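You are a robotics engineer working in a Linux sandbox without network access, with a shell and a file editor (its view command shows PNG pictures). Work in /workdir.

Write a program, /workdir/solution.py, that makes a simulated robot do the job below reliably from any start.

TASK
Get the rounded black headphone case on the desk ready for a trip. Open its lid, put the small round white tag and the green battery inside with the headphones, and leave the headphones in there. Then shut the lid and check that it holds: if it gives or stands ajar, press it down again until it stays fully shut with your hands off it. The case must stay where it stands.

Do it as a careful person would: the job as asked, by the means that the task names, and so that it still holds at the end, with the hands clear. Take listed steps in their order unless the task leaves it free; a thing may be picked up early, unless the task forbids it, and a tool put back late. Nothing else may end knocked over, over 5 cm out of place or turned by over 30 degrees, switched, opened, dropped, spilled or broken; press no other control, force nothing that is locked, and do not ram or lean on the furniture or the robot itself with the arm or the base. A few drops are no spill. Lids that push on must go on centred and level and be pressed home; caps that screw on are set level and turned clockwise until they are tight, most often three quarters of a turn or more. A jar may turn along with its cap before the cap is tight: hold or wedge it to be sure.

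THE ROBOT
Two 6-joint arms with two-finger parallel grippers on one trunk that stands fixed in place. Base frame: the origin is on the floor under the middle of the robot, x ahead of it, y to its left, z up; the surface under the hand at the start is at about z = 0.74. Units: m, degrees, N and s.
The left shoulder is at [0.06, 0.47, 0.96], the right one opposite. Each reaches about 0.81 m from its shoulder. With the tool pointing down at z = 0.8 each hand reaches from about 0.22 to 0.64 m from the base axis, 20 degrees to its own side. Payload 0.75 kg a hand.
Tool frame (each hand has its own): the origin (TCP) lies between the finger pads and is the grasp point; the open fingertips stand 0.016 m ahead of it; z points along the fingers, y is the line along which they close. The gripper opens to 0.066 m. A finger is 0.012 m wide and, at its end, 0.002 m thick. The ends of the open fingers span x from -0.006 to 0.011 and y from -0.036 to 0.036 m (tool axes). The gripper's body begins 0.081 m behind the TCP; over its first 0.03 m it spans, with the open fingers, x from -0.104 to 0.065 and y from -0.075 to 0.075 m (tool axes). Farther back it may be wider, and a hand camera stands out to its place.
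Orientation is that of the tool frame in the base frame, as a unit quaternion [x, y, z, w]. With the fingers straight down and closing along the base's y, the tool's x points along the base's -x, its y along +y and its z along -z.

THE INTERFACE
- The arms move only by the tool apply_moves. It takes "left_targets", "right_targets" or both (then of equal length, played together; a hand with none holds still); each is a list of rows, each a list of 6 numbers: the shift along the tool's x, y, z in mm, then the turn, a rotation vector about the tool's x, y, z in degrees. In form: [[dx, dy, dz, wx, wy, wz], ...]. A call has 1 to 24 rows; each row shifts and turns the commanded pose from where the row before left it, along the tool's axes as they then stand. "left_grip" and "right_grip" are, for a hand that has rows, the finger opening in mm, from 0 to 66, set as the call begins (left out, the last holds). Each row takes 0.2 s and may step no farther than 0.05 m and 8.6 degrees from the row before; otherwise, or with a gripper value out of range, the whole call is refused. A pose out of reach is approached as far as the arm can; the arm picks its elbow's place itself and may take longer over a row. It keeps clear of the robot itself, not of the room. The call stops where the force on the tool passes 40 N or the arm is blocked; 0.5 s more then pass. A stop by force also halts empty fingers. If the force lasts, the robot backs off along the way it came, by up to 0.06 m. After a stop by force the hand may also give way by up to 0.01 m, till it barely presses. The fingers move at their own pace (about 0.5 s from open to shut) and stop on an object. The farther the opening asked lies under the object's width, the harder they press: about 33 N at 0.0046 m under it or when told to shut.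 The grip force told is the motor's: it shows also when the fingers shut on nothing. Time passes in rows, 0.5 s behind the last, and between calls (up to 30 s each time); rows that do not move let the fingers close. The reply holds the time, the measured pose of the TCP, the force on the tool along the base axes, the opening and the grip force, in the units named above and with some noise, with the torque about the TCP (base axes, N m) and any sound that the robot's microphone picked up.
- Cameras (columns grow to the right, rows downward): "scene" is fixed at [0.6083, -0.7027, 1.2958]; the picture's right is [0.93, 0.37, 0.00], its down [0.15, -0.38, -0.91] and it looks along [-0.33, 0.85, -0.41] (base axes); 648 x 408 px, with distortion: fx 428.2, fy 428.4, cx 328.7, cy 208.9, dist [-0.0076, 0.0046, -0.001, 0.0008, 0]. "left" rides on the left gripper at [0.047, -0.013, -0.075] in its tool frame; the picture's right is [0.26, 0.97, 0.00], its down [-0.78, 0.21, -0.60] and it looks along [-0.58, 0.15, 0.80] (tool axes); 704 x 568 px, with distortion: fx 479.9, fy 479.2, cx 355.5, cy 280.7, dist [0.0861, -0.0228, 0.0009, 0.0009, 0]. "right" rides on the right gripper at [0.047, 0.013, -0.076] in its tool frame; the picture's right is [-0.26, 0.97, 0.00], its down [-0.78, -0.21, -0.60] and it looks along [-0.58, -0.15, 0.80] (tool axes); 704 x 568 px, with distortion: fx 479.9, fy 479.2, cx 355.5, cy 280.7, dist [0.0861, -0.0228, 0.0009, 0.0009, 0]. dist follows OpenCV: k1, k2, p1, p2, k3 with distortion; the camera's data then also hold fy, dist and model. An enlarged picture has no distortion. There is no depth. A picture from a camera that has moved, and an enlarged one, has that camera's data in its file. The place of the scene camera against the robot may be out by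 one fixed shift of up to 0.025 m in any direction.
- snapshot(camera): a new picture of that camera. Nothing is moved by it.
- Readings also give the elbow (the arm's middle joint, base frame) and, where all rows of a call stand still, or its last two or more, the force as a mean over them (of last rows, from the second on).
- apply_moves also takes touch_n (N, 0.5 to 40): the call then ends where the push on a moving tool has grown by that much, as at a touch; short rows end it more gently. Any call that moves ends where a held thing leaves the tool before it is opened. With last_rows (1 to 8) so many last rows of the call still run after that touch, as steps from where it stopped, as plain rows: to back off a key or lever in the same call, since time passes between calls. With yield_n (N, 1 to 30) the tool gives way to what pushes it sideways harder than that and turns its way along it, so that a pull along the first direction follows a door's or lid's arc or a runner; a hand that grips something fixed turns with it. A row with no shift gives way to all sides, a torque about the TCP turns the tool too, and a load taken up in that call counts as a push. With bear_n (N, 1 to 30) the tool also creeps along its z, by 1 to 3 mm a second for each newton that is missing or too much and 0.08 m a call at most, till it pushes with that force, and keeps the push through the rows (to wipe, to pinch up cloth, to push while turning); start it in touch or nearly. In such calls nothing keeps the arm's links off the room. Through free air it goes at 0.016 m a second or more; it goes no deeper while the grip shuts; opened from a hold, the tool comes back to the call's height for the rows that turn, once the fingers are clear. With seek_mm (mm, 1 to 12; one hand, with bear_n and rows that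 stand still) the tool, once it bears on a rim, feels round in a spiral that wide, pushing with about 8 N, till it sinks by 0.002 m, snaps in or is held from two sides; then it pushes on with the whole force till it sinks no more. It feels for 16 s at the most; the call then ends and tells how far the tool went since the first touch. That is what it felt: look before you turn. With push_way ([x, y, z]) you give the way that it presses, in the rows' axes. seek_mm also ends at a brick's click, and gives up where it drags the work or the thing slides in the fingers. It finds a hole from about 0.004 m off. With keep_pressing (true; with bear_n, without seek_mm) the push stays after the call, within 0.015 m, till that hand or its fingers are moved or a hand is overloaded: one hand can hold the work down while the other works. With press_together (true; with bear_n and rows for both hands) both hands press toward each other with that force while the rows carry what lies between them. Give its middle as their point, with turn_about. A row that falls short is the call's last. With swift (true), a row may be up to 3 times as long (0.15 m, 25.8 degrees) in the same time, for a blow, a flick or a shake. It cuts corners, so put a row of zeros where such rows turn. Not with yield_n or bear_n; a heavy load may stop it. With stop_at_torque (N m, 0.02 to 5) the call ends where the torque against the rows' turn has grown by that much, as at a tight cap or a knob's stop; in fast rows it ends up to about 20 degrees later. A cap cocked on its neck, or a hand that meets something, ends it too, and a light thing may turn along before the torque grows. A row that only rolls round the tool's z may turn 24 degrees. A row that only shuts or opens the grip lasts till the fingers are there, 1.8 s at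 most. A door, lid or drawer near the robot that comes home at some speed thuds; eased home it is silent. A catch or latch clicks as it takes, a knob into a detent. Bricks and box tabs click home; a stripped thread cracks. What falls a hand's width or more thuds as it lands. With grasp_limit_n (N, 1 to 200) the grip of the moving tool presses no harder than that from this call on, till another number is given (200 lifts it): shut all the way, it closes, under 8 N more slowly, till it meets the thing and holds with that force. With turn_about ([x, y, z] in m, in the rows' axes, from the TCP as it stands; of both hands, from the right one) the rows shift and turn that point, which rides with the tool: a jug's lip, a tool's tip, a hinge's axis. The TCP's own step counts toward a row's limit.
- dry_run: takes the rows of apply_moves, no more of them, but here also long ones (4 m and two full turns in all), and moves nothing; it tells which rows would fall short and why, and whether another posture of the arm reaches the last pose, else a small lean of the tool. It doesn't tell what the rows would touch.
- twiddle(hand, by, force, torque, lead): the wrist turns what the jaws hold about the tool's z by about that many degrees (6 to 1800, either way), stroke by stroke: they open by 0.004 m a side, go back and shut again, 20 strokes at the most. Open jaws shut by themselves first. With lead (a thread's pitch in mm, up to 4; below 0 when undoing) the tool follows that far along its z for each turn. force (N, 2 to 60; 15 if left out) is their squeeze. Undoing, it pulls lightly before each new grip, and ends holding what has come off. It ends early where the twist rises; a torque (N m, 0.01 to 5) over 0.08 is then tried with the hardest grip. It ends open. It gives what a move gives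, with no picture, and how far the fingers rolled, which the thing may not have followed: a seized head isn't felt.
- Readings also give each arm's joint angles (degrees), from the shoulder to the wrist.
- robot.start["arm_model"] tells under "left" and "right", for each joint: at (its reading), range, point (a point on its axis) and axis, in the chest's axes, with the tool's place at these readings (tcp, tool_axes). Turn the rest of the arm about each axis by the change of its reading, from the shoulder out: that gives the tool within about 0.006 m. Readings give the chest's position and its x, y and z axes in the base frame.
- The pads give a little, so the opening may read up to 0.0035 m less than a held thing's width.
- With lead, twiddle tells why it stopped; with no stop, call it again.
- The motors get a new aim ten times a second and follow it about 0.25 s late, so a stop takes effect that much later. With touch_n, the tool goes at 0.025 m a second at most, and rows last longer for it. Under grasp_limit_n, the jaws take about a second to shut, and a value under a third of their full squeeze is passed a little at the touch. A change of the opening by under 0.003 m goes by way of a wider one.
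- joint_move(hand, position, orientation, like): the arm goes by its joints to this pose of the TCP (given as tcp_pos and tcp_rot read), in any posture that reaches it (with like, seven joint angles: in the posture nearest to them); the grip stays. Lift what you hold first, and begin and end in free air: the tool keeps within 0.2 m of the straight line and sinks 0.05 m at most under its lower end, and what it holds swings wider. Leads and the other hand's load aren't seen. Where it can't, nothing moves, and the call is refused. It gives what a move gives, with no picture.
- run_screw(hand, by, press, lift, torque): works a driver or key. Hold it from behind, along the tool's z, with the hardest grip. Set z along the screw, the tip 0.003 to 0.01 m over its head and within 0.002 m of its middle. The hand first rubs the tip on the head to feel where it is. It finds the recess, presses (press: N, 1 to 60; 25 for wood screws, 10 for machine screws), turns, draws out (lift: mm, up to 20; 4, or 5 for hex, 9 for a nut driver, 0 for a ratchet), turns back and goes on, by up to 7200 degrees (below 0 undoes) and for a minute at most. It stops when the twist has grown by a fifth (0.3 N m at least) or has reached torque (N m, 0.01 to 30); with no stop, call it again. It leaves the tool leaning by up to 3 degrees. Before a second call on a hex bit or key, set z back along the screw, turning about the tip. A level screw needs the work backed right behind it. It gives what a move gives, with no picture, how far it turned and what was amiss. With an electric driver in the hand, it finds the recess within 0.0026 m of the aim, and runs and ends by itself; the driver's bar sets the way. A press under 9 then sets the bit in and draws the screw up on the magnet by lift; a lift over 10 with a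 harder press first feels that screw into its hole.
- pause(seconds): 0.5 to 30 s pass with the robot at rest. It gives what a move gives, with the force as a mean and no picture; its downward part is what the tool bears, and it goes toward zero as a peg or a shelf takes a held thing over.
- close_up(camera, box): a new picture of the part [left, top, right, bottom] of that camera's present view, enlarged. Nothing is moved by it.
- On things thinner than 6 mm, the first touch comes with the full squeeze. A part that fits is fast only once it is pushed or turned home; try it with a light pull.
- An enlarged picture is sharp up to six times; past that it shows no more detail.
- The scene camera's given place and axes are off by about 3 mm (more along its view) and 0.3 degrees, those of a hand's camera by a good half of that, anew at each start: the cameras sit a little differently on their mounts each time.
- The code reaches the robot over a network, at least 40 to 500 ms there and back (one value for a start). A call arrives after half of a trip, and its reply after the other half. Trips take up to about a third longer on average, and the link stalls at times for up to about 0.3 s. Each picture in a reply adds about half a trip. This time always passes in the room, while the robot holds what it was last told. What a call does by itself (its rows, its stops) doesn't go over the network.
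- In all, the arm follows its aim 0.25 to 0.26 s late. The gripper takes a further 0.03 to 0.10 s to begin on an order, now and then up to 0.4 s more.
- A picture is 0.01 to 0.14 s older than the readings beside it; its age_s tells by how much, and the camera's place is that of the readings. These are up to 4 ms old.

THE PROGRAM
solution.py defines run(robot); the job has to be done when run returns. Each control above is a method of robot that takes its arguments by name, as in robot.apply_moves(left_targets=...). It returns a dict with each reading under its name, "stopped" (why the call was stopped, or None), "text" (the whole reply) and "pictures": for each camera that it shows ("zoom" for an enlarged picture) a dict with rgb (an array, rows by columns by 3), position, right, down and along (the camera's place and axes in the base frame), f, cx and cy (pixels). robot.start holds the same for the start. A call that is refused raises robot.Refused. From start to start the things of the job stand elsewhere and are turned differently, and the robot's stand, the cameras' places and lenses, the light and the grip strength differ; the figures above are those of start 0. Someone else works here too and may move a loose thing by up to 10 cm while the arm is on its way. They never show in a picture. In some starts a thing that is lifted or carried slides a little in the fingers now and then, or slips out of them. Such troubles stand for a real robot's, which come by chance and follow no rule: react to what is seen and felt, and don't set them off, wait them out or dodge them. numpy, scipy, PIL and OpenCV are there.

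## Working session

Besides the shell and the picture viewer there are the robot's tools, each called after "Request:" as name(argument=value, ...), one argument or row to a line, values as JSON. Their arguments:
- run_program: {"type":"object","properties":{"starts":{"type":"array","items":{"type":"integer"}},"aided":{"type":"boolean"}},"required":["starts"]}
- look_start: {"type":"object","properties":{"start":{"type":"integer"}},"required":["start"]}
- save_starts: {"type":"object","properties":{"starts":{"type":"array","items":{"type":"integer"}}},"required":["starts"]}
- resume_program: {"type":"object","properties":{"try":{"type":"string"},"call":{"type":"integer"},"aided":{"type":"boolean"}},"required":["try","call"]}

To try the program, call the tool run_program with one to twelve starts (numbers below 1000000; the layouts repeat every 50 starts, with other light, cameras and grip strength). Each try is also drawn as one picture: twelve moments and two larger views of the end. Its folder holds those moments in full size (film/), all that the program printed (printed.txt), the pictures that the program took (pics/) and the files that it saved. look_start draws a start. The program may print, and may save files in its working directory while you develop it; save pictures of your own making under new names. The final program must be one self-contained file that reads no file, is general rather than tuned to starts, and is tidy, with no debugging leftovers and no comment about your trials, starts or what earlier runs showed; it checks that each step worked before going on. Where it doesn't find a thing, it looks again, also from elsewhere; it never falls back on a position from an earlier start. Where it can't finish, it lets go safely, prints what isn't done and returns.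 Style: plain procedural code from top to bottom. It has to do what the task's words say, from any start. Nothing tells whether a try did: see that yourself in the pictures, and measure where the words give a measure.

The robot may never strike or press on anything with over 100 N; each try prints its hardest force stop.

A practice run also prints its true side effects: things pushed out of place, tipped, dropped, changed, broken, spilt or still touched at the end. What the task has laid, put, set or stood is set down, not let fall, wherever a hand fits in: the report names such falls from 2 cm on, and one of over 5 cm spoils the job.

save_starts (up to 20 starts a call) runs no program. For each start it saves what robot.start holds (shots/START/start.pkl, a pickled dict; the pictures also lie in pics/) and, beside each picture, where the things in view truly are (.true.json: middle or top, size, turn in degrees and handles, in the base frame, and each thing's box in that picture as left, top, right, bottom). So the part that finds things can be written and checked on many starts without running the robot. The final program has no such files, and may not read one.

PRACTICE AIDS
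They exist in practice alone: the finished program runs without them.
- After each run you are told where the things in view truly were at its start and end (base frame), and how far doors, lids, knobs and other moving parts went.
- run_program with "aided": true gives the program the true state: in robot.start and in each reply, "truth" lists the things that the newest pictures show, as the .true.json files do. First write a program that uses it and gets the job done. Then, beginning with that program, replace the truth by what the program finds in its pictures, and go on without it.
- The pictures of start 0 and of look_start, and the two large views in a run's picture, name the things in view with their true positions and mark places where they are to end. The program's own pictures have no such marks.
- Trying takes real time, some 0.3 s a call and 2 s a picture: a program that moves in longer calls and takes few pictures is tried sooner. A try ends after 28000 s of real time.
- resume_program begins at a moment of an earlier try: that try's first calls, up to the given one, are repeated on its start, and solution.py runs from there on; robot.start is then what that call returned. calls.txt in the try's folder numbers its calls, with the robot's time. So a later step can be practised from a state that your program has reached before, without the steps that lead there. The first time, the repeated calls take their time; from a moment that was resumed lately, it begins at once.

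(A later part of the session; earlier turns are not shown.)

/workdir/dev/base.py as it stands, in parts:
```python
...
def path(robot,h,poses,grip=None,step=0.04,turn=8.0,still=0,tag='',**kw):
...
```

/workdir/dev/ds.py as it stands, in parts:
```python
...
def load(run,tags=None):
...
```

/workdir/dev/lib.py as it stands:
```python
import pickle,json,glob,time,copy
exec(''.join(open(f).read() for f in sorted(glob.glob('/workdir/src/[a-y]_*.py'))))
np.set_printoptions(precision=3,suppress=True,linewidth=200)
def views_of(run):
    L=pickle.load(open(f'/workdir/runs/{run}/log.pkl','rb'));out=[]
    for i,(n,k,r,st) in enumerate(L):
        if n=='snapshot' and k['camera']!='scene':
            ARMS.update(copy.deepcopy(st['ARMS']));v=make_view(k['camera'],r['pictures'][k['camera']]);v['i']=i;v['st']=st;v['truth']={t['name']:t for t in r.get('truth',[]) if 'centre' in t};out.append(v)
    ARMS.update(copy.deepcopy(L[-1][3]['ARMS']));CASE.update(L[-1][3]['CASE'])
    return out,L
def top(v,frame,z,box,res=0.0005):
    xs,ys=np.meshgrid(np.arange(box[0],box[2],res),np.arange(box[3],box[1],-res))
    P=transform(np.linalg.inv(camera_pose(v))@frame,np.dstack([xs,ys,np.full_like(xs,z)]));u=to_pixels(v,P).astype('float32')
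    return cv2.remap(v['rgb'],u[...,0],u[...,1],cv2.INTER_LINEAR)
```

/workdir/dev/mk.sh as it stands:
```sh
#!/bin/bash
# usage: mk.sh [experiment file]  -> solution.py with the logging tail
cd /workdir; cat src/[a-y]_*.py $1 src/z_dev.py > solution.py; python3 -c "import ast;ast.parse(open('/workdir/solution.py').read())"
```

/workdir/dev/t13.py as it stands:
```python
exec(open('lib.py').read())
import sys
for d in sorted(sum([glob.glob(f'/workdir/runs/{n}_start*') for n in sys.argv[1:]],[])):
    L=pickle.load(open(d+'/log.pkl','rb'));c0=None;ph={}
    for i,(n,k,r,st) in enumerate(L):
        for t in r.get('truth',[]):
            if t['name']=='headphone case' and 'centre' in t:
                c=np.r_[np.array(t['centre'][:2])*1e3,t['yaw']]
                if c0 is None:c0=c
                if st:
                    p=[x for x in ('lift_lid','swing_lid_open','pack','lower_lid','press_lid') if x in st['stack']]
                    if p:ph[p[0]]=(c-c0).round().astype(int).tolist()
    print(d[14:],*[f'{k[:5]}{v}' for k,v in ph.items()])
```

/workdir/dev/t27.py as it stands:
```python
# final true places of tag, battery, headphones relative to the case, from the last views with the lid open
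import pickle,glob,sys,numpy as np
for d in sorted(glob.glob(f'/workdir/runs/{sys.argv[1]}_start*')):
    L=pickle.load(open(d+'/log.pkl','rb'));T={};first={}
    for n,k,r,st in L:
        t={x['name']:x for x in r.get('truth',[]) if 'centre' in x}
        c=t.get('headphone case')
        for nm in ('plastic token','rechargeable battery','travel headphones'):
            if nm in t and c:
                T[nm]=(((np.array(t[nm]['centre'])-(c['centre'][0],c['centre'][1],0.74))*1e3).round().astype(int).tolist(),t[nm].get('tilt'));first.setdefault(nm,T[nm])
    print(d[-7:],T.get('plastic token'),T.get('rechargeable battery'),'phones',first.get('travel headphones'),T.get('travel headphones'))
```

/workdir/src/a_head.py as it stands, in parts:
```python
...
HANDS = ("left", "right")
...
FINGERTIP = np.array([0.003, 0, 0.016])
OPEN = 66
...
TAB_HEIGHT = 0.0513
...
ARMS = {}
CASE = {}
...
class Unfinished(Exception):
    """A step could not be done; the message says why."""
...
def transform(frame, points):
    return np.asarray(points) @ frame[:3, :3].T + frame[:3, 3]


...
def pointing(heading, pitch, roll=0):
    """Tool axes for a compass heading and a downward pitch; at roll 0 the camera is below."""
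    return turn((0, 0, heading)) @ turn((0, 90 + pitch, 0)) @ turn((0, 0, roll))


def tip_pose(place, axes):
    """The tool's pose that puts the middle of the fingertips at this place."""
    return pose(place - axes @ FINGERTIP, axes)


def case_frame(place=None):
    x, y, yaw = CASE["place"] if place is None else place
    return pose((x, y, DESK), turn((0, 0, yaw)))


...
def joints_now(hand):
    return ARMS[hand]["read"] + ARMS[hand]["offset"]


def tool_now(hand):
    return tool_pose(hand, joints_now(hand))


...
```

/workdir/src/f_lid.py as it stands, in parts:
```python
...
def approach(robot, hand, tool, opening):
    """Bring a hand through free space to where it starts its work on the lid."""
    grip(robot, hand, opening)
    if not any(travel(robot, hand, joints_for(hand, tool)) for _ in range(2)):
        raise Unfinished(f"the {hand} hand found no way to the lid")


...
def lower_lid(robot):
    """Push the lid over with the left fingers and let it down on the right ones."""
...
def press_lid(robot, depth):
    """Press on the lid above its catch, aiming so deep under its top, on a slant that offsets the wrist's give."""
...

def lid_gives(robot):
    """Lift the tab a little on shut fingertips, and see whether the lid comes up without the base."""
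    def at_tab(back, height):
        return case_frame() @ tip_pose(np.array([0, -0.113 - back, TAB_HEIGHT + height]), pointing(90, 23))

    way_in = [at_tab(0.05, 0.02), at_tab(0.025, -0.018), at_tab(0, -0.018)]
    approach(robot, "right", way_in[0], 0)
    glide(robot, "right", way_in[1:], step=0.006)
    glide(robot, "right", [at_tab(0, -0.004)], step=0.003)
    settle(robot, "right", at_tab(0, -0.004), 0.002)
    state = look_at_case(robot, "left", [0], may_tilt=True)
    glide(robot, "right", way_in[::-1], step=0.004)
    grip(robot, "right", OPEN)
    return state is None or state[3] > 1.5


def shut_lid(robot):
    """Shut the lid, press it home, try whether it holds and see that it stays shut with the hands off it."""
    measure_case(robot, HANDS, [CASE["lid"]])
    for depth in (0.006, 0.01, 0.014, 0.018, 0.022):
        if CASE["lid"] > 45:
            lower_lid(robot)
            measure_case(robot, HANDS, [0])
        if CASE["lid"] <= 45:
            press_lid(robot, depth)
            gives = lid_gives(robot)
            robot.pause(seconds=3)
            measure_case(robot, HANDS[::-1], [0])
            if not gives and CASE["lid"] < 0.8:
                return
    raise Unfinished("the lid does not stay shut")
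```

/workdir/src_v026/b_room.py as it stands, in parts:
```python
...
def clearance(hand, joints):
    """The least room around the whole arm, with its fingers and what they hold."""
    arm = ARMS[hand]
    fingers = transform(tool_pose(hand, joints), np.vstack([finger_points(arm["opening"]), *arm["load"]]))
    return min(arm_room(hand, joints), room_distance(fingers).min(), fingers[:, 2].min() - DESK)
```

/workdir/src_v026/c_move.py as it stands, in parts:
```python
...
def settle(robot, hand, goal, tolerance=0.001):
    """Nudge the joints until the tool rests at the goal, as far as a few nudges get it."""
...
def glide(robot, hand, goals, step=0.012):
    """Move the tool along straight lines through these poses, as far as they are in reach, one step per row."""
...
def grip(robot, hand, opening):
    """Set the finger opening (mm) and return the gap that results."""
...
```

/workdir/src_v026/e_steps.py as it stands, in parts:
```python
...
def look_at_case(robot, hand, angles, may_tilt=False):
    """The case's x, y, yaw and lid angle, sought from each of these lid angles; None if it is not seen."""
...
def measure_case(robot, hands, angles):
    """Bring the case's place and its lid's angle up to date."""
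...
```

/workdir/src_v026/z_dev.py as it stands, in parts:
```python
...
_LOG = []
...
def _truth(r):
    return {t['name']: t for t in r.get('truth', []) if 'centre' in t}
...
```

```bash
cd /workdir/dev; cat t18.py | head -20; cat > t29.py <<'E'
exec(open('/workdir/dev/lib.py').read())
import sys,os
runs=sorted(d for d in os.listdir('/workdir/runs') if os.path.exists(f'/workdir/runs/{d}/log.pkl') and sys.argv[1]<=d[:3]<=sys.argv[2])
def work(run):
    L=pickle.load(open(f'/workdir/runs/{run}/log.pkl','rb'));out=[];tr=[]
    for i,(n,k,r,st) in enumerate(L[:-1]):
        if not(st and 'lid_gives' in st['stack']):continue
        if n=='apply_moves' and 'right_targets' in k and ('glide' in st['stack'] or 'settle' in st['stack']):
            ARMS.update(copy.deepcopy(L[i+1][3]['ARMS']));CASE.update(st['CASE'])
            tr.append((transform(np.linalg.inv(case_frame())@tool_now('right'),FINGERTIP)-(0,-0.113,TAB_HEIGHT))*1e3)
        if n=='snapshot':
            T={t['name']:t for t in r.get('truth',[]) if 'centre' in t}
            if 'headphone case lid' in T and len(tr)>=2:
                out.append((T['headphone case lid']['now'],run,tr[0],tr[1],tr[-1],len(tr)-2))
            tr=[]
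        if n=='apply_moves' and 'grip' in st['stack']: tr=[]
    return out
from multiprocessing import Pool
with Pool(2) as p: A=sum(p.map(work,runs),[])
np.set_printoptions(precision=1)
for pop in (0,1):
    B=[a for a in A if (a[0]>1.5)==pop]
    if B:
        M=np.array([np.r_[a[2],a[3]-a[2],a[4]-a[3],a[5]] for a in B]);print('pop',pop,len(B));print(M.mean(0));print(M.std(0))
for a in A:
    if a[0]>1.5:print(a[0],a[1],a[2],a[3]-a[2],a[4]-a[3],a[5])
E
python3 t29.py 023 028
```

```text
exec(open('lib.py').read())
import sys,glob,re
for d in sorted(sum([glob.glob(f'/workdir/runs/{n}_start*') for n in sys.argv[1:]],[])):
    L=pickle.load(open(d+'/log.pkl','rb'));out=[]
    est={int(m[1]):m[2] for m in re.finditer(r'#(\d+) look_at_case . \[.*?([-\d.]+) *\]',open(d+'/trace.txt').read())}
    for i,(n,k,r,st) in enumerate(L):
        if not st or 'lid_gives' not in st['stack']:continue
        T={t['name']:t for t in r.get('truth',[]) if 'centre' in t}
        l=T.get('headphone case lid',{});c=T.get('headphone case',{})
        if 'heard' in r['text']:out.append('click')
        if n=='snapshot':out.append(f"[est {est.get(i)} true {l.get('now')} tilt {c.get('tilt')} z {l.get('centre',[0,0,0])[2]}]")
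    print(d[14:],*out)
pop 0 46
[ -0.8   1.6 -19.1  -4.2  -1.7   3.6   4.7   0.   11.2   2.5]
[1.4 1.3 1.2 1.1 0.9 1.3 1.6 1.1 1.9 1.2]
pop 1 14
[  0.1   1.8 -18.7  -4.9  -1.9   2.9   4.3  -0.2  11.2   3.1]
[1.4 0.8 1.  1.3 0.6 1.4 1.3 1.  1.7 1.4]
2.6 023_start21 [ -1.6   3.6 -18.8] [-4.2 -2.7  4.2] [ 6.4 -0.5 10.9] 3
3.0 023_start22 [ -0.3   2.  -20.1] [-5.5 -2.2  4. ] [ 4.  -0.7 11.7] 1
2.1 023_start24 [ -0.7   0.5 -18.7] [-3.4 -1.2  3.8] [ 3.6  1.  10.1] 4
2.8 025_start25 [ -0.7   1.1 -19.4] [-3.3 -0.9  4.2] [ 4.5 -0.8 10.9] 2
2.4 025_start25 [  0.7   1.2 -19.1] [-4.  -1.5  4.4] [ 1.7 -0.5 10.1] 2
3.3 026_start56 [ -0.3   2.4 -18.4] [-5.8 -1.7  1.1] [ 4.4 -1.1 13.6] 2
1.7 028_start100 [ -0.    2.  -18.3] [-4.1 -1.7  3.4] [ 3.4 -1.7  7.9] 5
2.1 028_start115 [ -2.4   1.5 -20.5] [-3.3 -2.4  4.6] [4.8 0.5 8.9] 5
2.5 028_start118 [  0.    2.4 -17.8] [-4.9 -2.7  1.7] [ 4.4 -0.3  9.8] 5
4.0 028_start118 [ -0.3   1.5 -18.8] [-4.5 -2.1  2.4] [ 5.7  0.2 12.1] 2
3.6 028_start118 [  2.    1.6 -18.5] [-5.6 -2.6  2.3] [ 2.2  0.9 13.1] 2
3.0 028_start118 [  2.3   1.8 -16.7] [-7.3 -1.9  0.4] [ 6.3 -0.8 13.2] 3
2.9 028_start118 [  2.8   1.1 -16.9] [-7.6 -2.2  0.7] [ 5.5  1.8 13.6] 3
1.8 028_start129 [ -0.7   2.8 -19.4] [-4.5 -1.1  2.9] [ 4.  -1.4 11.2] 5
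```

```bash
cd /workdir/dev; ls x*.py; f=$(ls -t x*.py | head -1); echo $f; cat $f | head -40; sed -n '205,212p' ../runs/028_start118/calls.txt | cut -c1-120
```

```text
x1.py
x2.py
x3.py
x4.py
x5.py
x6.py
x6.py


_skipped = []
_bn = bring_near
def bring_near(robot, name):
    if len(_skipped) < 2: _skipped.append(name); return
    return _bn(robot, name)
_pp = plan_passing
def plan_passing(name):
    return None if CASE['lid'] > 60 else _pp(name)
205 412.5 s apply_moves
206 413.6 s apply_moves
207 416.8 s apply_moves
208 417.8 s apply_moves
209 418.2 s snapshot
210 420.4 s apply_moves
211 424.9 s apply_moves
212 428.4 s apply_moves
```

```bash
cd /workdir/dev; cat > x7.py <<'E'


def _test(robot, b0, b1, h1):
    def at_tab(back, height):
        return case_frame() @ tip_pose(np.array([0, -0.113 - back, TAB_HEIGHT + height]), pointing(90, 23))
    way_in = [at_tab(0.05, 0.02), at_tab(0.025, -0.018), at_tab(b0, -0.018)]
    approach(robot, "right", way_in[0], 0)
    glide(robot, "right", way_in[1:], step=0.006)
    glide(robot, "right", [at_tab(b1, h1)], step=0.003)
    settle(robot, "right", at_tab(b1, h1), 0.002)
    tip = (transform(np.linalg.inv(case_frame()) @ tool_now('right'), FINGERTIP) - (0, -0.113, TAB_HEIGHT)) * 1e3
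    state = look_at_case(robot, "left", [0], may_tilt=True)
    T = _truth(_LOG[-1][2])
    print((b0, b1, h1), 'tip', tip.round(1), 'est', state is not None and state[3].round(1), 'true', T['headphone case lid']['now'], 'z', T['headphone case lid']['centre'][2], T.get('headphone case', {}).get('tilt'), end=' ')
    glide(robot, "right", way_in[::-1], step=0.004)
    grip(robot, "right", OPEN)
    was = CASE['place']
    measure_case(robot, HANDS[::-1], [0])
    print('moved', ((CASE['place'] - was) * (1e3, 1e3, 1)).round(1))

def run(robot):
    import pickle, copy
    st = pickle.load(open('/workdir/runs/%s/log.pkl' % _SRC, 'rb'))[_AT + 1][3]
    ARMS.update(st['ARMS']); CASE.update(st['CASE'])
    measure_case(robot, HANDS, [0])
    for v in _VARS:
        _test(robot, *v)
_SRC, _AT = '028_start118', 208
_VARS = [(0, 0, -0.004), (0.003, -0.003, -0.006), (0.003, -0.003, -0.006), (0.005, -0.003, -0.007), (0.005, -0.003, -0.007), (0, 0, -0.008), (0, 0, -0.008), (0.003, -0.001, -0.009), (0.003, -0.001, -0.009)]
E
python3 - <<'E'
import pickle
st=pickle.load(open('/workdir/runs/028_start118/log.pkl','rb'))[209][3]
import numpy as np
np.set_printoptions(precision=10)
s=open('/workdir/dev/x7.py').read()
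s=s.replace("pickle.load(open('/workdir/runs/%s/log.pkl' % _SRC, 'rb'))[_AT + 1][3]","pickle.loads(%r)"%pickle.dumps({k:st[k] for k in('ARMS','CASE')}))
open('/workdir/dev/x7b.py','w').write(s)
E
cd ..; dev/mk.sh dev/x7b.py
```

```text
(no output)
```

Request:
resume_program(
  try="028_start118",
  call=208,
  aided=true,
)

```text
start 118: the program ran to its end; ended at 751 s after 137 calls; force stops 0; side effects: none; picture: runs/029_start118/film.png
truly, at the start (base frame, m): headphone case lid middle [0.511, 0.019, 0.816], turned to -0.0 degrees (shut 0.0, open 115.0); plastic token middle [0.441, 0.225, 0.742], turned 122.0 degrees; rechargeable battery middle [0.389, -0.127, 0.747], turned -89.0 degrees; headphone case middle [0.51, 0.02, 0.763], turned 0.0 degrees
truly, at the end (base frame, m): headphone case lid middle [0.519, 0.046, 0.816], turned to -0.0 degrees (shut 0.0, open 115.0); headphone case middle [0.517, 0.047, 0.763], turned 3.0 degrees; laptop lid middle [0.44, 0.455, 0.805], turned to 24.4 degrees (shut 0.0, open 130.0); laptop trackpad middle [0.362, 0.45, 0.751], slid to -0.0 (shut 0.0, open 0.001); laptop enter key middle [0.475, 0.337, 0.751], slid to -0.0 (shut 0.0, open 0.001); laptop space bar middle [0.43, 0.454, 0.751], slid to -0.0 (shut 0.0, open 0.001); laptop middle [0.428, 0.454, 0.746], turned 8.0 degrees; curved monitor middle [0.715, 0.079, 1.043], turned to 0.0 degrees (shut -3.0, open 14.0)
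truly, parts that move: headphone case lid turns from 0 (shut) to 115 (open) degrees: -0 at the start, -0 to 115 on the way, -0 at the end; laptop lid turns from 0 (shut) to 130 (open) degrees: 24.4 at the start, 24.4 to 24.4 on the way, 24.4 at the end; laptop trackpad slides from 0 (shut) to 1 (open) mm: -0 at the start, -0 to -0 on the way, -0 at the end; laptop enter key slides from 0 (shut) to 1 (open) mm: -0 at the start, -0 to -0 on the way, -0 at the end; laptop space bar slides from 0 (shut) to 1 (open) mm: -0 at the start, -0 to -0 on the way, -0 at the end; curved monitor turns from -3 (shut) to 14 (open) degrees: 0 at the start, 0 to 0 on the way, 0 at the end; left mouse button slides from 0 (shut) to 1 (open) mm: -0 at the start, -0 to -0 on the way, -0 at the end; mouse wheel turns from 0 (shut) to 360 (open) degrees: -0 at the start, -0 to -0 on the way, -0 at the end
(0, 0, -0.004) tip [ 0.5 -1.  -2.9] est 3.0 true 3.4 z 0.822 0 moved [2.1 3.2 1.3]
(0.003, -0.003, -0.006) tip [ 0.   3.  -4.2] est 0.9 true 0.6 z 0.821 3 moved [1.3 0.3 0.8]
(0.003, -0.003, -0.006) tip [ 0.4  3.4 -6. ] est 1.1 true 0.5 z 0.821 3 moved [-0.3  1.8  0.2]
(0.005, -0.003, -0.007) tip [ 0.5  3.3 -7.7] est 0.7 true 0.5 z 0.82 2 moved [-0.   1.9 -0.4]
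(0.005, -0.003, -0.007) tip [-0.3  3.  -8.9] est 0.5 true 0.5 z 0.819 2 moved [-0.3  5.4 -0.2]
(0, 0, -0.008) tip [ 1.   0.1 -7.9] est 0.9 true 0.7 z 0.82 2 moved [2.9 2.1 1.6]
(0, 0, -0.008) tip [-0.6 -0.  -7.5] est 0.7 true 0.6 z 0.82 2 moved [1.5 3.3 1.8]
(0.003, -0.001, -0.009) tip [ 1.6  1.2 -9.4] est 0.7 true 0.6 z 0.818 1 moved [0.5 5.2 0.1]
(0.003, -0.001, -0.009) tip [ -0.7   0.7 -10.2] est 1.0 true 0.6 z 0.818 1 moved [-1.2  4.3 -0.4]
```

```bash
cd /workdir; python3 - <<'E'
p='src/f_lid.py';s=open(p).read()
a=s.index('def lid_gives')
s=s[:a]+'''def lid_gives(robot):
    """Lift the tab a little on shut fingertips, and see whether the lid comes up without the base."""
    def at_tab(back, height):
        return case_frame() @ tip_pose(np.array([0, -0.11 - back, TAB_HEIGHT + height]), pointing(90, 23))

    way_in = [at_tab(0.053, 0.02), at_tab(0.028, -0.018), at_tab(0.006, -0.018)]
    lifting = at_tab(0, -0.006)  # toward the hinge as well, as a straight pull can spring a sound catch
    approach(robot, "right", way_in[0], 0)
    glide(robot, "right", way_in[1:], step=0.006)
    glide(robot, "right", [lifting], step=0.003)
    settle(robot, "right", lifting, 0.002)
    state = look_at_case(robot, "left", [0], may_tilt=True)
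    glide(robot, "right", way_in[::-1], step=0.004)
    grip(robot, "right", OPEN)
    return state is None or state[3] > 1.5


def shut_lid(robot):
    """Shut the lid, try whether it holds, and press it again until it stays shut with the hands off it."""
    measure_case(robot, HANDS, [CASE["lid"]])
    for attempt in range(5):
        if CASE["lid"] > 45:
            lower_lid(robot)
            measure_case(robot, HANDS, [0])
        if CASE["lid"] <= 45:
            press_lid(robot, 0.006 + 0.004 * attempt)
            gives = attempt < 2 and lid_gives(robot)  # more tugs would walk the case off its place
            robot.pause(seconds=3)
            measure_case(robot, HANDS[::-1], [0])
            if not gives and CASE["lid"] < 0.8:
                return
    raise Unfinished("the lid does not stay shut")
'''
open(p,'w').write(s)
E
dev/mk.sh
```

```text
(no output)
```

Request:
run_program(
  starts=[118,102,106,121,122,125,128,108],
  aided=true,
)

```text
start 118: the program ran to its end; ended at 468 s after 215 calls; force stops 2, the hardest at 40 N; side effects: none; picture: runs/030_start118/film.png
truly, at the start (base frame, m): headphone case lid middle [0.511, 0.019, 0.816], turned to -0.0 degrees (shut 0.0, open 115.0); plastic token middle [0.441, 0.225, 0.742], turned 122.0 degrees; rechargeable battery middle [0.389, -0.127, 0.747], turned -89.0 degrees; headphone case middle [0.51, 0.02, 0.763], turned 0.0 degrees
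truly, at the end (base frame, m): headphone case lid middle [0.514, 0.02, 0.816], turned to -0.0 degrees (shut 0.0, open 115.0); drum volume knob middle [0.331, -0.486, 0.804], turned to 180.0 degrees (shut 0.0, open 270.0); drum power switch middle [0.321, -0.519, 0.797], slid to 0.0 (shut 0.0, open 0.016); laptop lid middle [0.44, 0.455, 0.805], turned to 24.4 degrees (shut 0.0, open 130.0); laptop trackpad middle [0.362, 0.45, 0.751], slid to -0.0 (shut 0.0, open 0.001); left mouse button middle [0.429, -0.402, 0.768], slid to -0.0 (shut 0.0, open 0.001); drum accent knob middle [0.425, -0.486, 0.804], turned to 90.0 degrees (shut 0.0, open 270.0); computer mouse middle [0.402, -0.416, 0.76], turned -89.0 degrees; mouse wheel middle [0.434, -0.416, 0.763], turned to -0.0 degrees (shut 0.0, open 360.0); right mouse button middle [0.43, -0.432, 0.767], slid to -0.0 (shut 0.0, open 0.001); drum voice button middle [0.311, -0.563, 0.791], slid to -0.0 (shut 0.0, open 0.002); drum reverb knob middle [0.463, -0.488, 0.804], turned to 90.0 degrees (shut 0.0, open 270.0); laptop enter key middle [0.475, 0.337, 0.751], slid to -0.0 (shut 0.0, open 0.001); laptop space bar middle [0.43, 0.454, 0.751], slid to -0.0 (shut 0.0, open 0.001); drum mute button middle [0.339, -0.565, 0.791], slid to -0.0 (shut 0.0, open 0.002); laptop middle [0.428, 0.454, 0.746], turned 8.0 degrees
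truly, parts that move: headphone case lid turns from 0 (shut) to 115 (open) degrees: -0 at the start, -0 to 115 on the way, -0 at the end; laptop lid turns from 0 (shut) to 130 (open) degrees: 24.4 at the start, 24.4 to 24.4 on the way, 24.4 at the end; laptop trackpad slides from 0 (shut) to 1 (open) mm: -0 at the start, -0 to -0 on the way, -0 at the end; laptop enter key slides from 0 (shut) to 1 (open) mm: -0 at the start, -0 to -0 on the way, -0 at the end; laptop space bar slides from 0 (shut) to 1 (open) mm: -0 at the start, -0 to -0 on the way, -0 at the end; curved monitor turns from -3 (shut) to 14 (open) degrees: 0 at the start, 0 to 0 on the way, 0 at the end; left mouse button slides from 0 (shut) to 1 (open) mm: -0 at the start, -0 to -0 on the way, -0 at the end; mouse wheel turns from 0 (shut) to 360 (open) degrees: -0 at the start, -0 to -0 on the way, -0 at the end
The tag and the battery are packed and the lid is shut.

start 102: the program ran to its end; ended at 353 s after 179 calls; force stops 0; side effects: none; picture: runs/030_start102/film.png
truly, at the start (base frame, m): headphone case lid middle [0.561, -0.031, 0.816], turned to -0.0 degrees (shut 0.0, open 115.0); plastic token middle [0.428, -0.037, 0.742], turned -82.0 degrees; rechargeable battery middle [0.362, -0.036, 0.747], turned 135.0 degrees
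truly, at the end (base frame, m): headphone case lid middle [0.561, -0.028, 0.816], turned to -0.0 degrees (shut 0.0, open 115.0); laptop lid middle [0.49, 0.405, 0.805], turned to 24.4 degrees (shut 0.0, open 130.0); laptop trackpad middle [0.412, 0.4, 0.751], slid to -0.0 (shut 0.0, open 0.001); drum volume knob middle [0.381, -0.536, 0.804], turned to 180.0 degrees (shut 0.0, open 270.0); drum power switch middle [0.371, -0.569, 0.797], slid to 0.0 (shut 0.0, open 0.016); left mouse button middle [0.479, -0.452, 0.768], slid to -0.0 (shut 0.0, open 0.001); computer mouse middle [0.452, -0.466, 0.76], turned -89.0 degrees; laptop space bar middle [0.48, 0.404, 0.751], slid to -0.0 (shut 0.0, open 0.001); laptop middle [0.478, 0.404, 0.746], turned 8.0 degrees; mouse wheel middle [0.484, -0.466, 0.763], turned to -0.0 degrees (shut 0.0, open 360.0); right mouse button middle [0.48, -0.482, 0.767], slid to -0.0 (shut 0.0, open 0.001); laptop enter key middle [0.525, 0.287, 0.751], slid to -0.0 (shut 0.0, open 0.001); drum voice button middle [0.361, -0.613, 0.791], slid to -0.0 (shut 0.0, open 0.002); drum reverb knob middle [0.513, -0.538, 0.804], turned to 90.0 degrees (shut 0.0, open 270.0); drum mute button middle [0.389, -0.615, 0.791], slid to -0.0 (shut 0.0, open 0.002); drum load button middle [0.359, -0.641, 0.788], slid to -0.0 (shut 0.0, open 0.002)
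truly, parts that move: headphone case lid turns from 0 (shut) to 115 (open) degrees: -0 at the start, -0 to 115 on the way, -0 at the end; laptop lid turns from 0 (shut) to 130 (open) degrees: 24.4 at the start, 24.4 to 24.4 on the way, 24.4 at the end; laptop trackpad slides from 0 (shut) to 1 (open) mm: -0 at the start, -0 to -0 on the way, -0 at the end; laptop space bar slides from 0 (shut) to 1 (open) mm: -0 at the start, -0 to -0 on the way, -0 at the end; laptop enter key slides from 0 (shut) to 1 (open) mm: -0 at the start, -0 to -0 on the way, -0 at the end; laptop power key slides from 0 (shut) to 1 (open) mm: -0 at the start, -0 to -0 on the way, -0 at the end; curved monitor turns from -3 (shut) to 14 (open) degrees: 0 at the start, 0 to 0 on the way, 0 at the end; monitor input button slides from 0 (shut) to 2 (open) mm: -0 at the start, -0 to -0 on the way, -0 at the end
The tag and the battery are packed and the lid is shut.

start 106: the program ran to its end; ended at 371 s after 182 calls; force stops 0; side effects: none; picture: runs/030_start106/film.png
truly, at the start (base frame, m): headphone case lid middle [0.561, -0.031, 0.816], turned to -0.0 degrees (shut 0.0, open 115.0); plastic token middle [0.334, 0.082, 0.742], turned -147.0 degrees; rechargeable battery middle [0.397, 0.007, 0.747], turned -55.0 degrees; laptop lid middle [0.49, 0.405, 0.805], turned to 24.4 degrees (shut 0.0, open 130.0); laptop enter key middle [0.525, 0.287, 0.751], slid to -0.0 (shut 0.0, open 0.001); laptop trackpad middle [0.412, 0.4, 0.751], slid to -0.0 (shut 0.0, open 0.001)
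truly, at the end (base frame, m): headphone case lid middle [0.559, -0.029, 0.816], turned to -0.0 degrees (shut 0.0, open 115.0); laptop trackpad middle [0.412, 0.4, 0.751], slid to -0.0 (shut 0.0, open 0.001); laptop lid middle [0.49, 0.405, 0.805], turned to 24.4 degrees (shut 0.0, open 130.0); drum volume knob middle [0.381, -0.536, 0.804], turned to 180.0 degrees (shut 0.0, open 270.0); drum power switch middle [0.371, -0.569, 0.797], slid to 0.0 (shut 0.0, open 0.016); left mouse button middle [0.479, -0.452, 0.768], slid to -0.0 (shut 0.0, open 0.001); computer mouse middle [0.452, -0.466, 0.76], turned -89.0 degrees; laptop middle [0.478, 0.404, 0.746], turned 8.0 degrees; mouse wheel middle [0.484, -0.466, 0.763], turned to -0.0 degrees (shut 0.0, open 360.0); right mouse button middle [0.48, -0.482, 0.767], slid to -0.0 (shut 0.0, open 0.001); laptop enter key middle [0.525, 0.287, 0.751], slid to -0.0 (shut 0.0, open 0.001); drum voice button middle [0.361, -0.613, 0.791], slid to -0.0 (shut 0.0, open 0.002); drum mute button middle [0.389, -0.615, 0.791], slid to -0.0 (shut 0.0, open 0.002); drum fill button middle [0.387, -0.642, 0.788], slid to -0.0 (shut 0.0, open 0.002)
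truly, parts that move: headphone case lid turns from 0 (shut) to 115 (open) degrees: -0 at the start, -0 to 115 on the way, -0 at the end; laptop lid turns from 0 (shut) to 130 (open) degrees: 24.4 at the start, 24.4 to 24.4 on the way, 24.4 at the end; laptop enter key slides from 0 (shut) to 1 (open) mm: -0 at the start, -0 to -0 on the way, -0 at the end; laptop trackpad slides from 0 (shut) to 1 (open) mm: -0 at the start, -0 to -0 on the way, -0 at the end; curved monitor turns from -3 (shut) to 14 (open) degrees: 0 at the start, 0 to 0 on the way, 0 at the end; laptop space bar slides from 0 (shut) to 1 (open) mm: -0 at the start, -0 to -0 on the way, -0 at the end; left mouse button slides from 0 (shut) to 1 (open) mm: -0 at the start, -0 to -0 on the way, -0 at the end; interface line knob turns from 0 (shut) to 270 (open) degrees: 100 at the start, 100 to 100 on the way, 100 at the end
The tag and the battery are packed and the lid is shut.

start 121: the program ran to its end; ended at 386 s after 210 calls; force stops 0; side effects: none; picture: runs/030_start121/film.png
truly, at the start (base frame, m): headphone case lid middle [0.511, -0.031, 0.816], turned to -0.0 degrees (shut 0.0, open 115.0); plastic token middle [0.38, 0.159, 0.742], turned 64.0 degrees; rechargeable battery middle [0.278, -0.043, 0.747], turned -142.0 degrees; headphone case middle [0.51, -0.03, 0.763], turned 0.0 degrees
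truly, at the end (base frame, m): headphone case lid middle [0.511, -0.03, 0.816], turned to -0.0 degrees (shut 0.0, open 115.0); laptop lid middle [0.44, 0.405, 0.805], turned to 24.4 degrees (shut 0.0, open 130.0); laptop trackpad middle [0.362, 0.4, 0.751], slid to -0.0 (shut 0.0, open 0.001); drum volume knob middle [0.331, -0.536, 0.804], turned to 180.0 degrees (shut 0.0, open 270.0); laptop middle [0.428, 0.404, 0.746], turned 8.0 degrees; left mouse button middle [0.429, -0.452, 0.768], slid to -0.0 (shut 0.0, open 0.001); computer mouse middle [0.402, -0.466, 0.76], turned -89.0 degrees; drum power switch middle [0.321, -0.569, 0.797], slid to 0.0 (shut 0.0, open 0.016); laptop enter key middle [0.475, 0.287, 0.751], slid to -0.0 (shut 0.0, open 0.001); mouse wheel middle [0.434, -0.466, 0.763], turned to -0.0 degrees (shut 0.0, open 360.0); right mouse button middle [0.43, -0.482, 0.767], slid to -0.0 (shut 0.0, open 0.001); drum voice button middle [0.311, -0.613, 0.791], slid to -0.0 (shut 0.0, open 0.002); drum mute button middle [0.339, -0.615, 0.791], slid to -0.0 (shut 0.0, open 0.002); drum delay knob middle [0.5, -0.541, 0.804], turned to 90.0 degrees (shut 0.0, open 270.0); kick pan knob middle [0.376, -0.623, 0.796], turned to 135.0 degrees (shut 0.0, open 270.0); mouse pad middle [0.47, -0.504, 0.741], turned -93.0 degrees
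truly, parts that move: headphone case lid turns from 0 (shut) to 115 (open) degrees: -0 at the start, -0 to 115 on the way, -0 at the end; laptop lid turns from 0 (shut) to 130 (open) degrees: 24.4 at the start, 24.4 to 24.4 on the way, 24.4 at the end; laptop trackpad slides from 0 (shut) to 1 (open) mm: -0 at the start, -0 to -0 on the way, -0 at the end; laptop enter key slides from 0 (shut) to 1 (open) mm: -0 at the start, -0 to -0 on the way, -0 at the end; curved monitor turns from -3 (shut) to 14 (open) degrees: 0 at the start, 0 to 0 on the way, 0 at the end; laptop power key slides from 0 (shut) to 1 (open) mm: -0 at the start, -0 to -0 on the way, -0 at the end; laptop space bar slides from 0 (shut) to 1 (open) mm: -0 at the start, -0 to -0 on the way, -0 at the end; interface line knob turns from 0 (shut) to 270 (open) degrees: 100 at the start, 100 to 100 on the way, 100 at the end
The tag and the battery are packed and the lid is shut.

start 122: the program ran to its end; ended at 410 s after 196 calls; force stops 0; side effects: none; picture: runs/030_start122/film.png
truly, at the start (base frame, m): headphone case lid middle [0.511, -0.031, 0.816], turned to -0.0 degrees (shut 0.0, open 115.0); plastic token middle [0.329, -0.047, 0.742], turned 87.0 degrees; rechargeable battery middle [0.346, -0.201, 0.747], turned 41.0 degrees; headphone case middle [0.51, -0.03, 0.763], turned 0.0 degrees; curved monitor middle [0.715, 0.029, 1.043], turned to 0.0 degrees (shut -3.0, open 14.0)
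truly, at the end (base frame, m): headphone case lid middle [0.511, -0.03, 0.816], turned to -0.0 degrees (shut 0.0, open 115.0); laptop lid middle [0.44, 0.405, 0.805], turned to 24.4 degrees (shut 0.0, open 130.0); laptop trackpad middle [0.362, 0.4, 0.751], slid to -0.0 (shut 0.0, open 0.001); drum volume knob middle [0.331, -0.536, 0.804], turned to 180.0 degrees (shut 0.0, open 270.0); left mouse button middle [0.429, -0.452, 0.768], slid to -0.0 (shut 0.0, open 0.001); laptop space bar middle [0.43, 0.404, 0.751], slid to -0.0 (shut 0.0, open 0.001); computer mouse middle [0.402, -0.466, 0.76], turned -89.0 degrees; drum power switch middle [0.321, -0.569, 0.797], slid to 0.0 (shut 0.0, open 0.016); laptop middle [0.428, 0.404, 0.746], turned 8.0 degrees; mouse wheel middle [0.434, -0.466, 0.763], turned to -0.0 degrees (shut 0.0, open 360.0); laptop enter key middle [0.475, 0.287, 0.751], slid to -0.0 (shut 0.0, open 0.001); right mouse button middle [0.43, -0.482, 0.767], slid to -0.0 (shut 0.0, open 0.001); kick decay knob middle [0.377, -0.598, 0.798], turned to 150.0 degrees (shut 0.0, open 270.0); drum voice button middle [0.311, -0.613, 0.791], slid to -0.0 (shut 0.0, open 0.002); drum mute button middle [0.339, -0.615, 0.791], slid to -0.0 (shut 0.0, open 0.002); drum delay knob middle [0.5, -0.541, 0.804], turned to 90.0 degrees (shut 0.0, open 270.0)
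truly, parts that move: headphone case lid turns from 0 (shut) to 115 (open) degrees: -0 at the start, -0 to 115 on the way, -0 at the end; curved monitor turns from -3 (shut) to 14 (open) degrees: 0 at the start, 0 to 0 on the way, 0 at the end; laptop lid turns from 0 (shut) to 130 (open) degrees: 24.4 at the start, 24.4 to 24.4 on the way, 24.4 at the end; laptop trackpad slides from 0 (shut) to 1 (open) mm: -0 at the start, -0 to -0 on the way, -0 at the end; laptop space bar slides from 0 (shut) to 1 (open) mm: -0 at the start, -0 to -0 on the way, -0 at the end; laptop enter key slides from 0 (shut) to 1 (open) mm: -0 at the start, -0 to -0 on the way, -0 at the end; left mouse button slides from 0 (shut) to 1 (open) mm: -0 at the start, -0 to -0 on the way, -0 at the end; laptop power key slides from 0 (shut) to 1 (open) mm: -0 at the start, -0 to -0 on the way, -0 at the end
The tag and the battery are packed and the lid is shut.

start 125: the program ran to its end; ended at 381 s after 185 calls; force stops 0; side effects: none; picture: runs/030_start125/film.png
truly, at the start (base frame, m): headphone case lid middle [0.561, -0.081, 0.816], turned to -0.0 degrees (shut 0.0, open 115.0); plastic token middle [0.333, 0.081, 0.742], turned -45.0 degrees; rechargeable battery middle [0.46, -0.278, 0.747], turned 164.0 degrees
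truly, at the end (base frame, m): headphone case lid middle [0.563, -0.082, 0.816], turned to -0.0 degrees (shut 0.0, open 115.0); laptop lid middle [0.49, 0.355, 0.805], turned to 24.4 degrees (shut 0.0, open 130.0); laptop trackpad middle [0.412, 0.35, 0.751], slid to -0.0 (shut 0.0, open 0.001); laptop middle [0.478, 0.354, 0.746], turned 8.0 degrees; drum volume knob middle [0.381, -0.586, 0.804], turned to 180.0 degrees (shut 0.0, open 270.0); left mouse button middle [0.479, -0.502, 0.768], slid to -0.0 (shut 0.0, open 0.001); computer mouse middle [0.452, -0.516, 0.76], turned -89.0 degrees; laptop enter key middle [0.525, 0.237, 0.751], slid to -0.0 (shut 0.0, open 0.001); drum power switch middle [0.371, -0.619, 0.797], slid to 0.0 (shut 0.0, open 0.016); mouse wheel middle [0.484, -0.516, 0.763], turned to -0.0 degrees (shut 0.0, open 360.0); right mouse button middle [0.479, -0.532, 0.767], slid to -0.0 (shut 0.0, open 0.001)
truly, parts that move: headphone case lid turns from 0 (shut) to 115 (open) degrees: -0 at the start, -0 to 115 on the way, -0 at the end; laptop lid turns from 0 (shut) to 130 (open) degrees: 24.4 at the start, 24.4 to 24.4 on the way, 24.4 at the end; laptop trackpad slides from 0 (shut) to 1 (open) mm: -0 at the start, -0 to -0 on the way, -0 at the end; laptop enter key slides from 0 (shut) to 1 (open) mm: -0 at the start, -0 to -0 on the way, -0 at the end; curved monitor turns from -3 (shut) to 14 (open) degrees: 0 at the start, 0 to 0 on the way, 0 at the end; laptop space bar slides from 0 (shut) to 1 (open) mm: -0 at the start, -0 to -0 on the way, -0 at the end; left mouse button slides from 0 (shut) to 1 (open) mm: -0 at the start, -0 to -0 on the way, -0 at the end; interface line knob turns from 0 (shut) to 270 (open) degrees: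 100 at the start, 100 to 100 on the way, 100 at the end
The tag and the battery are packed and the lid is shut.

start 128: the program ran to its end; ended at 358 s after 178 calls; force stops 1, the hardest at 40 N; side effects: none; picture: runs/030_start128/film.png
truly, at the start (base frame, m): headphone case lid middle [0.511, -0.03, 0.816], turned to -0.0 degrees (shut 0.0, open 115.0); plastic token middle [0.389, 0.095, 0.742], turned -73.0 degrees; rechargeable battery middle [0.318, -0.152, 0.747], turned -152.0 degrees; headphone case middle [0.51, -0.03, 0.763], turned 0.0 degrees; curved monitor middle [0.715, 0.03, 1.043], turned to 0.0 degrees (shut -3.0, open 14.0)
truly, at the end (base frame, m): headphone case lid middle [0.509, -0.027, 0.816], turned to -0.0 degrees (shut 0.0, open 115.0); laptop lid middle [0.44, 0.405, 0.805], turned to 24.4 degrees (shut 0.0, open 130.0); laptop trackpad middle [0.362, 0.4, 0.751], slid to -0.0 (shut 0.0, open 0.001); drum volume knob middle [0.332, -0.536, 0.804], turned to 180.0 degrees (shut 0.0, open 270.0); left mouse button middle [0.429, -0.452, 0.768], slid to -0.0 (shut 0.0, open 0.001); laptop middle [0.428, 0.404, 0.746], turned 8.0 degrees; computer mouse middle [0.402, -0.466, 0.76], turned -89.0 degrees; drum power switch middle [0.321, -0.569, 0.797], slid to 0.0 (shut 0.0, open 0.016); mouse wheel middle [0.434, -0.465, 0.763], turned to -0.0 degrees (shut 0.0, open 360.0); laptop enter key middle [0.475, 0.287, 0.751], slid to -0.0 (shut 0.0, open 0.001); right mouse button middle [0.43, -0.482, 0.767], slid to -0.0 (shut 0.0, open 0.001); kick tune knob middle [0.379, -0.572, 0.8], turned to 135.0 degrees (shut 0.0, open 270.0); kick decay knob middle [0.378, -0.598, 0.798], turned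 to 150.0 degrees (shut 0.0, open 270.0); drum mute button middle [0.339, -0.614, 0.791], slid to -0.0 (shut 0.0, open 0.002); drum delay knob middle [0.501, -0.541, 0.804], turned to 90.0 degrees (shut 0.0, open 270.0); kick pan knob middle [0.376, -0.623, 0.796], turned to 135.0 degrees (shut 0.0, open 270.0)
truly, parts that move: headphone case lid turns from 0 (shut) to 115 (open) degrees: -0 at the start, -0 to 115 on the way, -0 at the end; curved monitor turns from -3 (shut) to 14 (open) degrees: 0 at the start, 0 to 0 on the way, 0 at the end; laptop lid turns from 0 (shut) to 130 (open) degrees: 24.4 at the start, 24.4 to 24.4 on the way, 24.4 at the end; laptop trackpad slides from 0 (shut) to 1 (open) mm: -0 at the start, -0 to -0 on the way, -0 at the end; laptop enter key slides from 0 (shut) to 1 (open) mm: -0 at the start, -0 to -0 on the way, -0 at the end; left mouse button slides from 0 (shut) to 1 (open) mm: -0 at the start, -0 to -0 on the way, -0 at the end; laptop power key slides from 0 (shut) to 1 (open) mm: -0 at the start, -0 to -0 on the way, -0 at the end; laptop space bar slides from 0 (shut) to 1 (open) mm: -0 at the start, -0 to -0 on the way, -0 at the end
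The tag and the battery are packed and the lid is shut.

start 108: the program ran to its end; ended at 424 s after 192 calls; force stops 0; side effects: none; picture: runs/030_start108/film.png
truly, at the start (base frame, m): headphone case lid middle [0.561, -0.081, 0.816], turned to -0.0 degrees (shut 0.0, open 115.0); plastic token middle [0.331, 0.053, 0.742], turned 22.0 degrees; rechargeable battery middle [0.343, -0.148, 0.747], turned 89.0 degrees
truly, at the end (base frame, m): headphone case lid middle [0.564, -0.082, 0.816], turned to -0.0 degrees (shut 0.0, open 115.0); laptop trackpad middle [0.412, 0.35, 0.751], slid to -0.0 (shut 0.0, open 0.001); laptop lid middle [0.49, 0.355, 0.805], turned to 24.4 degrees (shut 0.0, open 130.0); laptop middle [0.478, 0.354, 0.746], turned 8.0 degrees; left mouse button middle [0.479, -0.502, 0.768], slid to -0.0 (shut 0.0, open 0.001); computer mouse middle [0.452, -0.516, 0.76], turned -89.0 degrees; drum power switch middle [0.371, -0.619, 0.797], slid to 0.0 (shut 0.0, open 0.016); laptop enter key middle [0.525, 0.237, 0.751], slid to -0.0 (shut 0.0, open 0.001); mouse wheel middle [0.484, -0.516, 0.763], turned to -0.0 degrees (shut 0.0, open 360.0); right mouse button middle [0.479, -0.532, 0.767], slid to -0.0 (shut 0.0, open 0.001)
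truly, parts that move: headphone case lid turns from 0 (shut) to 115 (open) degrees: -0 at the start, -0 to 115 on the way, -0 at the end; laptop trackpad slides from 0 (shut) to 1 (open) mm: -0 at the start, -0 to -0 on the way, -0 at the end; laptop lid turns from 0 (shut) to 130 (open) degrees: 24.4 at the start, 24.4 to 24.4 on the way, 24.4 at the end; laptop enter key slides from 0 (shut) to 1 (open) mm: -0 at the start, -0 to -0 on the way, -0 at the end; curved monitor turns from -3 (shut) to 14 (open) degrees: 0 at the start, 0 to 0 on the way, 0 at the end; laptop space bar slides from 0 (shut) to 1 (open) mm: -0 at the start, -0 to -0 on the way, -0 at the end; left mouse button slides from 0 (shut) to 1 (open) mm: -0 at the start, -0 to -0 on the way, -0 at the end; right mouse button slides from 0 (shut) to 1 (open) mm: -0 at the start, -0 to -0 on the way, -0 at the end
The tag and the battery are packed and the lid is shut.
```

```bash
cd /workdir/dev; python3 t18.py 030; python3 t13.py 030 | sed 's/.*lower//' | tr '\n' ' '; echo; grep -H "force on the tool\|left the tool" ../runs/030_*/trace.txt | cut -c9-150; python3 t27.py 030 | cut -c1-60; python3 t27.py 028 | cut -c1-60
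```

```text
030_start102 [est 0.5 true 0.6 tilt 3 z 0.821]
030_start106 [est 0.6 true 0.6 tilt 2 z 0.82]
030_start108 [est 0.6 true 0.6 tilt 1 z 0.819]
030_start118 [est 0.6 true 0.5 tilt 2 z 0.819]
030_start121 [est 0.8 true 0.6 tilt 3 z 0.82]
030_start122 [est 0.6 true 0.6 tilt 2 z 0.82]
030_start125 [est 0.6 true 0.6 tilt 3 z 0.82]
030_start128 [est 0.7 true 0.5 tilt 2 z 0.819]
[-2, 1, -2] press[-1, 2, -2] [-3, 2, -2] press[-3, 2, -2] [2, -3, -3] press[2, -2, -3] [1, -1, -1] press[2, 0, -1] [-1, -1, -3] press[-1, 0, -3] [-1, -1, -2] press[0, 0, -2] [1, -3, -2] press[1, -2, -2] [-3, 2, -1] press[-3, 2, -1] 
030_start118/trace.txt:  [call 110 g pick glide stopped in row 4 (left hand): the force on the tool passed its limit at 40 N (the readings are
030_start118/trace.txt:  [call 153 g pick g stopped in row 1 (right hand): the force on the tool passed its limit at 40 N (the readings are fr
030_start128/trace.txt:  [call 93 g locate view_from stopped in row 1 (right hand): the force on the tool passed its limit at 40 N (the readin
tart102 ([12, 37, 6], 0) ([-27, 25, 11], 146) phones ([2, 7,
tart106 ([-1, 24, 6], 0) ([-2, 23, 16], 11) phones ([1, 6, 1
tart108 ([-3, 21, 6], 0) ([-4, 19, 16], 11) phones ([1, 7, 1
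tart118 ([-7, 23, 6], 0) ([-2, 25, 16], 11) phones ([1, 6, 1
tart121 ([-3, 25, 6], 0) ([-4, 22, 16], 11) phones ([1, 6, 1
tart122 ([14, 43, 6], 0) ([11, 17, 11], 77) phones ([1, 7, 1
tart125 ([3, 25, 6], 0) ([0, 23, 16], 11) phones ([1, 7, 18]
tart128 ([-2, 25, 6], 0) ([-4, 24, 16], 11) phones ([1, 6, 1
tart100 ([10, 34, 6], 0) ([1, 16, 15], 42) phones ([1, 7, 18
tart101 ([10, 41, 6], 0) ([16, 2, 11], 158) phones ([1, 6, 1
tart103 ([2, 24, 6], 0) ([-1, 27, 16], 11) phones ([1, 7, 18
tart104 ([16, 13, 6], 0) ([8, 22, 16], 11) phones ([2, 7, 19
tart114 ([2, 27, 6], 0) ([2, 28, 16], 11) phones ([1, 7, 18]
tart115 ([20, 29, 6], 0) ([-4, 24, 11], 33) phones ([1, 7, 1
tart117 ([-3, 23, 6], 0) ([-1, 22, 16], 11) phones ([1, 6, 1
tart118 ([-7, 25, 6], 0) ([-6, 22, 16], 124) phones ([0, 7, 
tart119 ([1, 27, 6], 0) ([-5, 23, 16], 124) phones ([1, 7, 1
tart129 ([16, 2, 6], 0) ([1, 23, 11], 14) phones ([1, 7, 18]
```

```bash
cd /workdir/dev; python3 - <<'E'
exec(open('/workdir/dev/lib.py').read())
for run,h,a,b in (('030_start128','right',87,97),('030_start118','left',106,115)):
    L=pickle.load(open(f'/workdir/runs/{run}/log.pkl','rb'))
    for i in range(a,b):
        n,k,r,st=L[i]
        if h+'_force' not in r: continue
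        ARMS.update(copy.deepcopy(L[i+1][3]['ARMS']));CASE.update(st['CASE'])
        T={t['name']:t for t in r.get('truth',[]) if 'centre' in t}
        print(i,st['stack'][-4:-1],len(k.get(h+'_targets',[])),r[h+'_force'],(transform(np.linalg.inv(case_frame())@tool_now(h),FINGERTIP)*1e3).round(),joints_now(h).round(),round(clearance(h,joints_now(h)),3),T.get('headphone case lid',{}).get('now'),bool(r['stopped']))
E
```

```text
87 ['set_down', 'g', 'grip'] 3 [5.3, 5.7, -0.2] [ 3. 28.  7.] [  49.   59.   54.  -11.   44. -155.] 0.004 115.0 False
88 ['set_down', 'glide', 'drive'] 6 [-3.8, -2.4, -9.7] [ 1. 26. 53.] [  49.   55.   52.   -9.   51. -157.] 0.026 115.0 False
89 ['carry', 'let_go', 'holds'] 2 [-1.0, -0.2, -8.2] [ 1. 27. 55.] [  49.   55.   52.   -9.   51. -157.] 0.018 115.0 False
90 ['let_go', 'g', 'grip'] 3 [14.6, 17.2, -6.0] [ 2. 27. 59.] [  49.   55.   52.   -9.   51. -157.] 0.021 115.0 False
91 ['g', 'travel', 'drive'] 24 [-0.6, 0.3, -9.1] [-37.  11. 122.] [ 46.  51.  44.   7.  73. -56.] 0.072 115.0 False
92 ['g', 'travel', 'drive'] 22 [18.9, 17.2, 1.2] [-95.  -1. 228.] [43. 46. 36. 23. 96. 45.] 0.083 115.0 False
93 ['locate', 'view_from', 'take_view'] 1 [16.5, 14.9, 7.8] [-95.  -1. 231.] [43. 46. 36. 24. 95. 45.] 0.083 115.0 True
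95 ['g', 'travel', 'drive'] 21 [12.6, 12.6, -5.5] [-173. -142.   64.] [ 42.  23. 109.  16.  47. -91.] 0.063 115.0 False
96 ['pick', 'g', 'grip'] 3 [11.2, 11.0, -6.8] [-173. -142.   64.] [ 42.  22. 109.  16.  47. -91.] 0.063 115.0 False
107 ['pick', 'glide', 'drive'] 5 [-9.6, 17.0, 5.0] [-183.  -26.   14.] [60. 44. 80. -0. 44.  1.] 0.013 115.0 False
108 ['g', 'follow_thing', 'take_view'] 1 [-7.2, 12.7, 4.5] [-183.  -28.   15.] [60. 44. 80. -0. 44.  1.] 0.013 115.0 False
110 ['pick', 'glide', 'drive'] 4 [-1.0, 1.2, 1.4] [-180.  -31.    4.] [60. 46. 78. -0. 43. -0.] 0.003 115.0 True
111 ['g', 'pick', 'ease_off'] 1 [-0.5, 0.0, 0.4] [-180.  -31.    4.] [60. 46. 78.  0. 43. -0.] 0.003 115.0 False
112 ['pick', 'g', 'grip'] 3 [3.9, -6.8, 0.6] [-179.  -31.    4.] [60. 46. 78. -0. 43. -0.] 0.003 115.0 False
113 ['take_across', 'glide', 'drive'] 7 [-2.2, 2.9, -9.1] [-182.  -30.   58.] [61. 41. 77. -0. 51.  1.] 0.057 115.0 False
114 ['g', 'travel', 'drive'] 4 [12.3, -18.0, -5.7] [-130.   26.   59.] [53. 38. 83. -3. 49. 10.] 0.036 115.0 False
```

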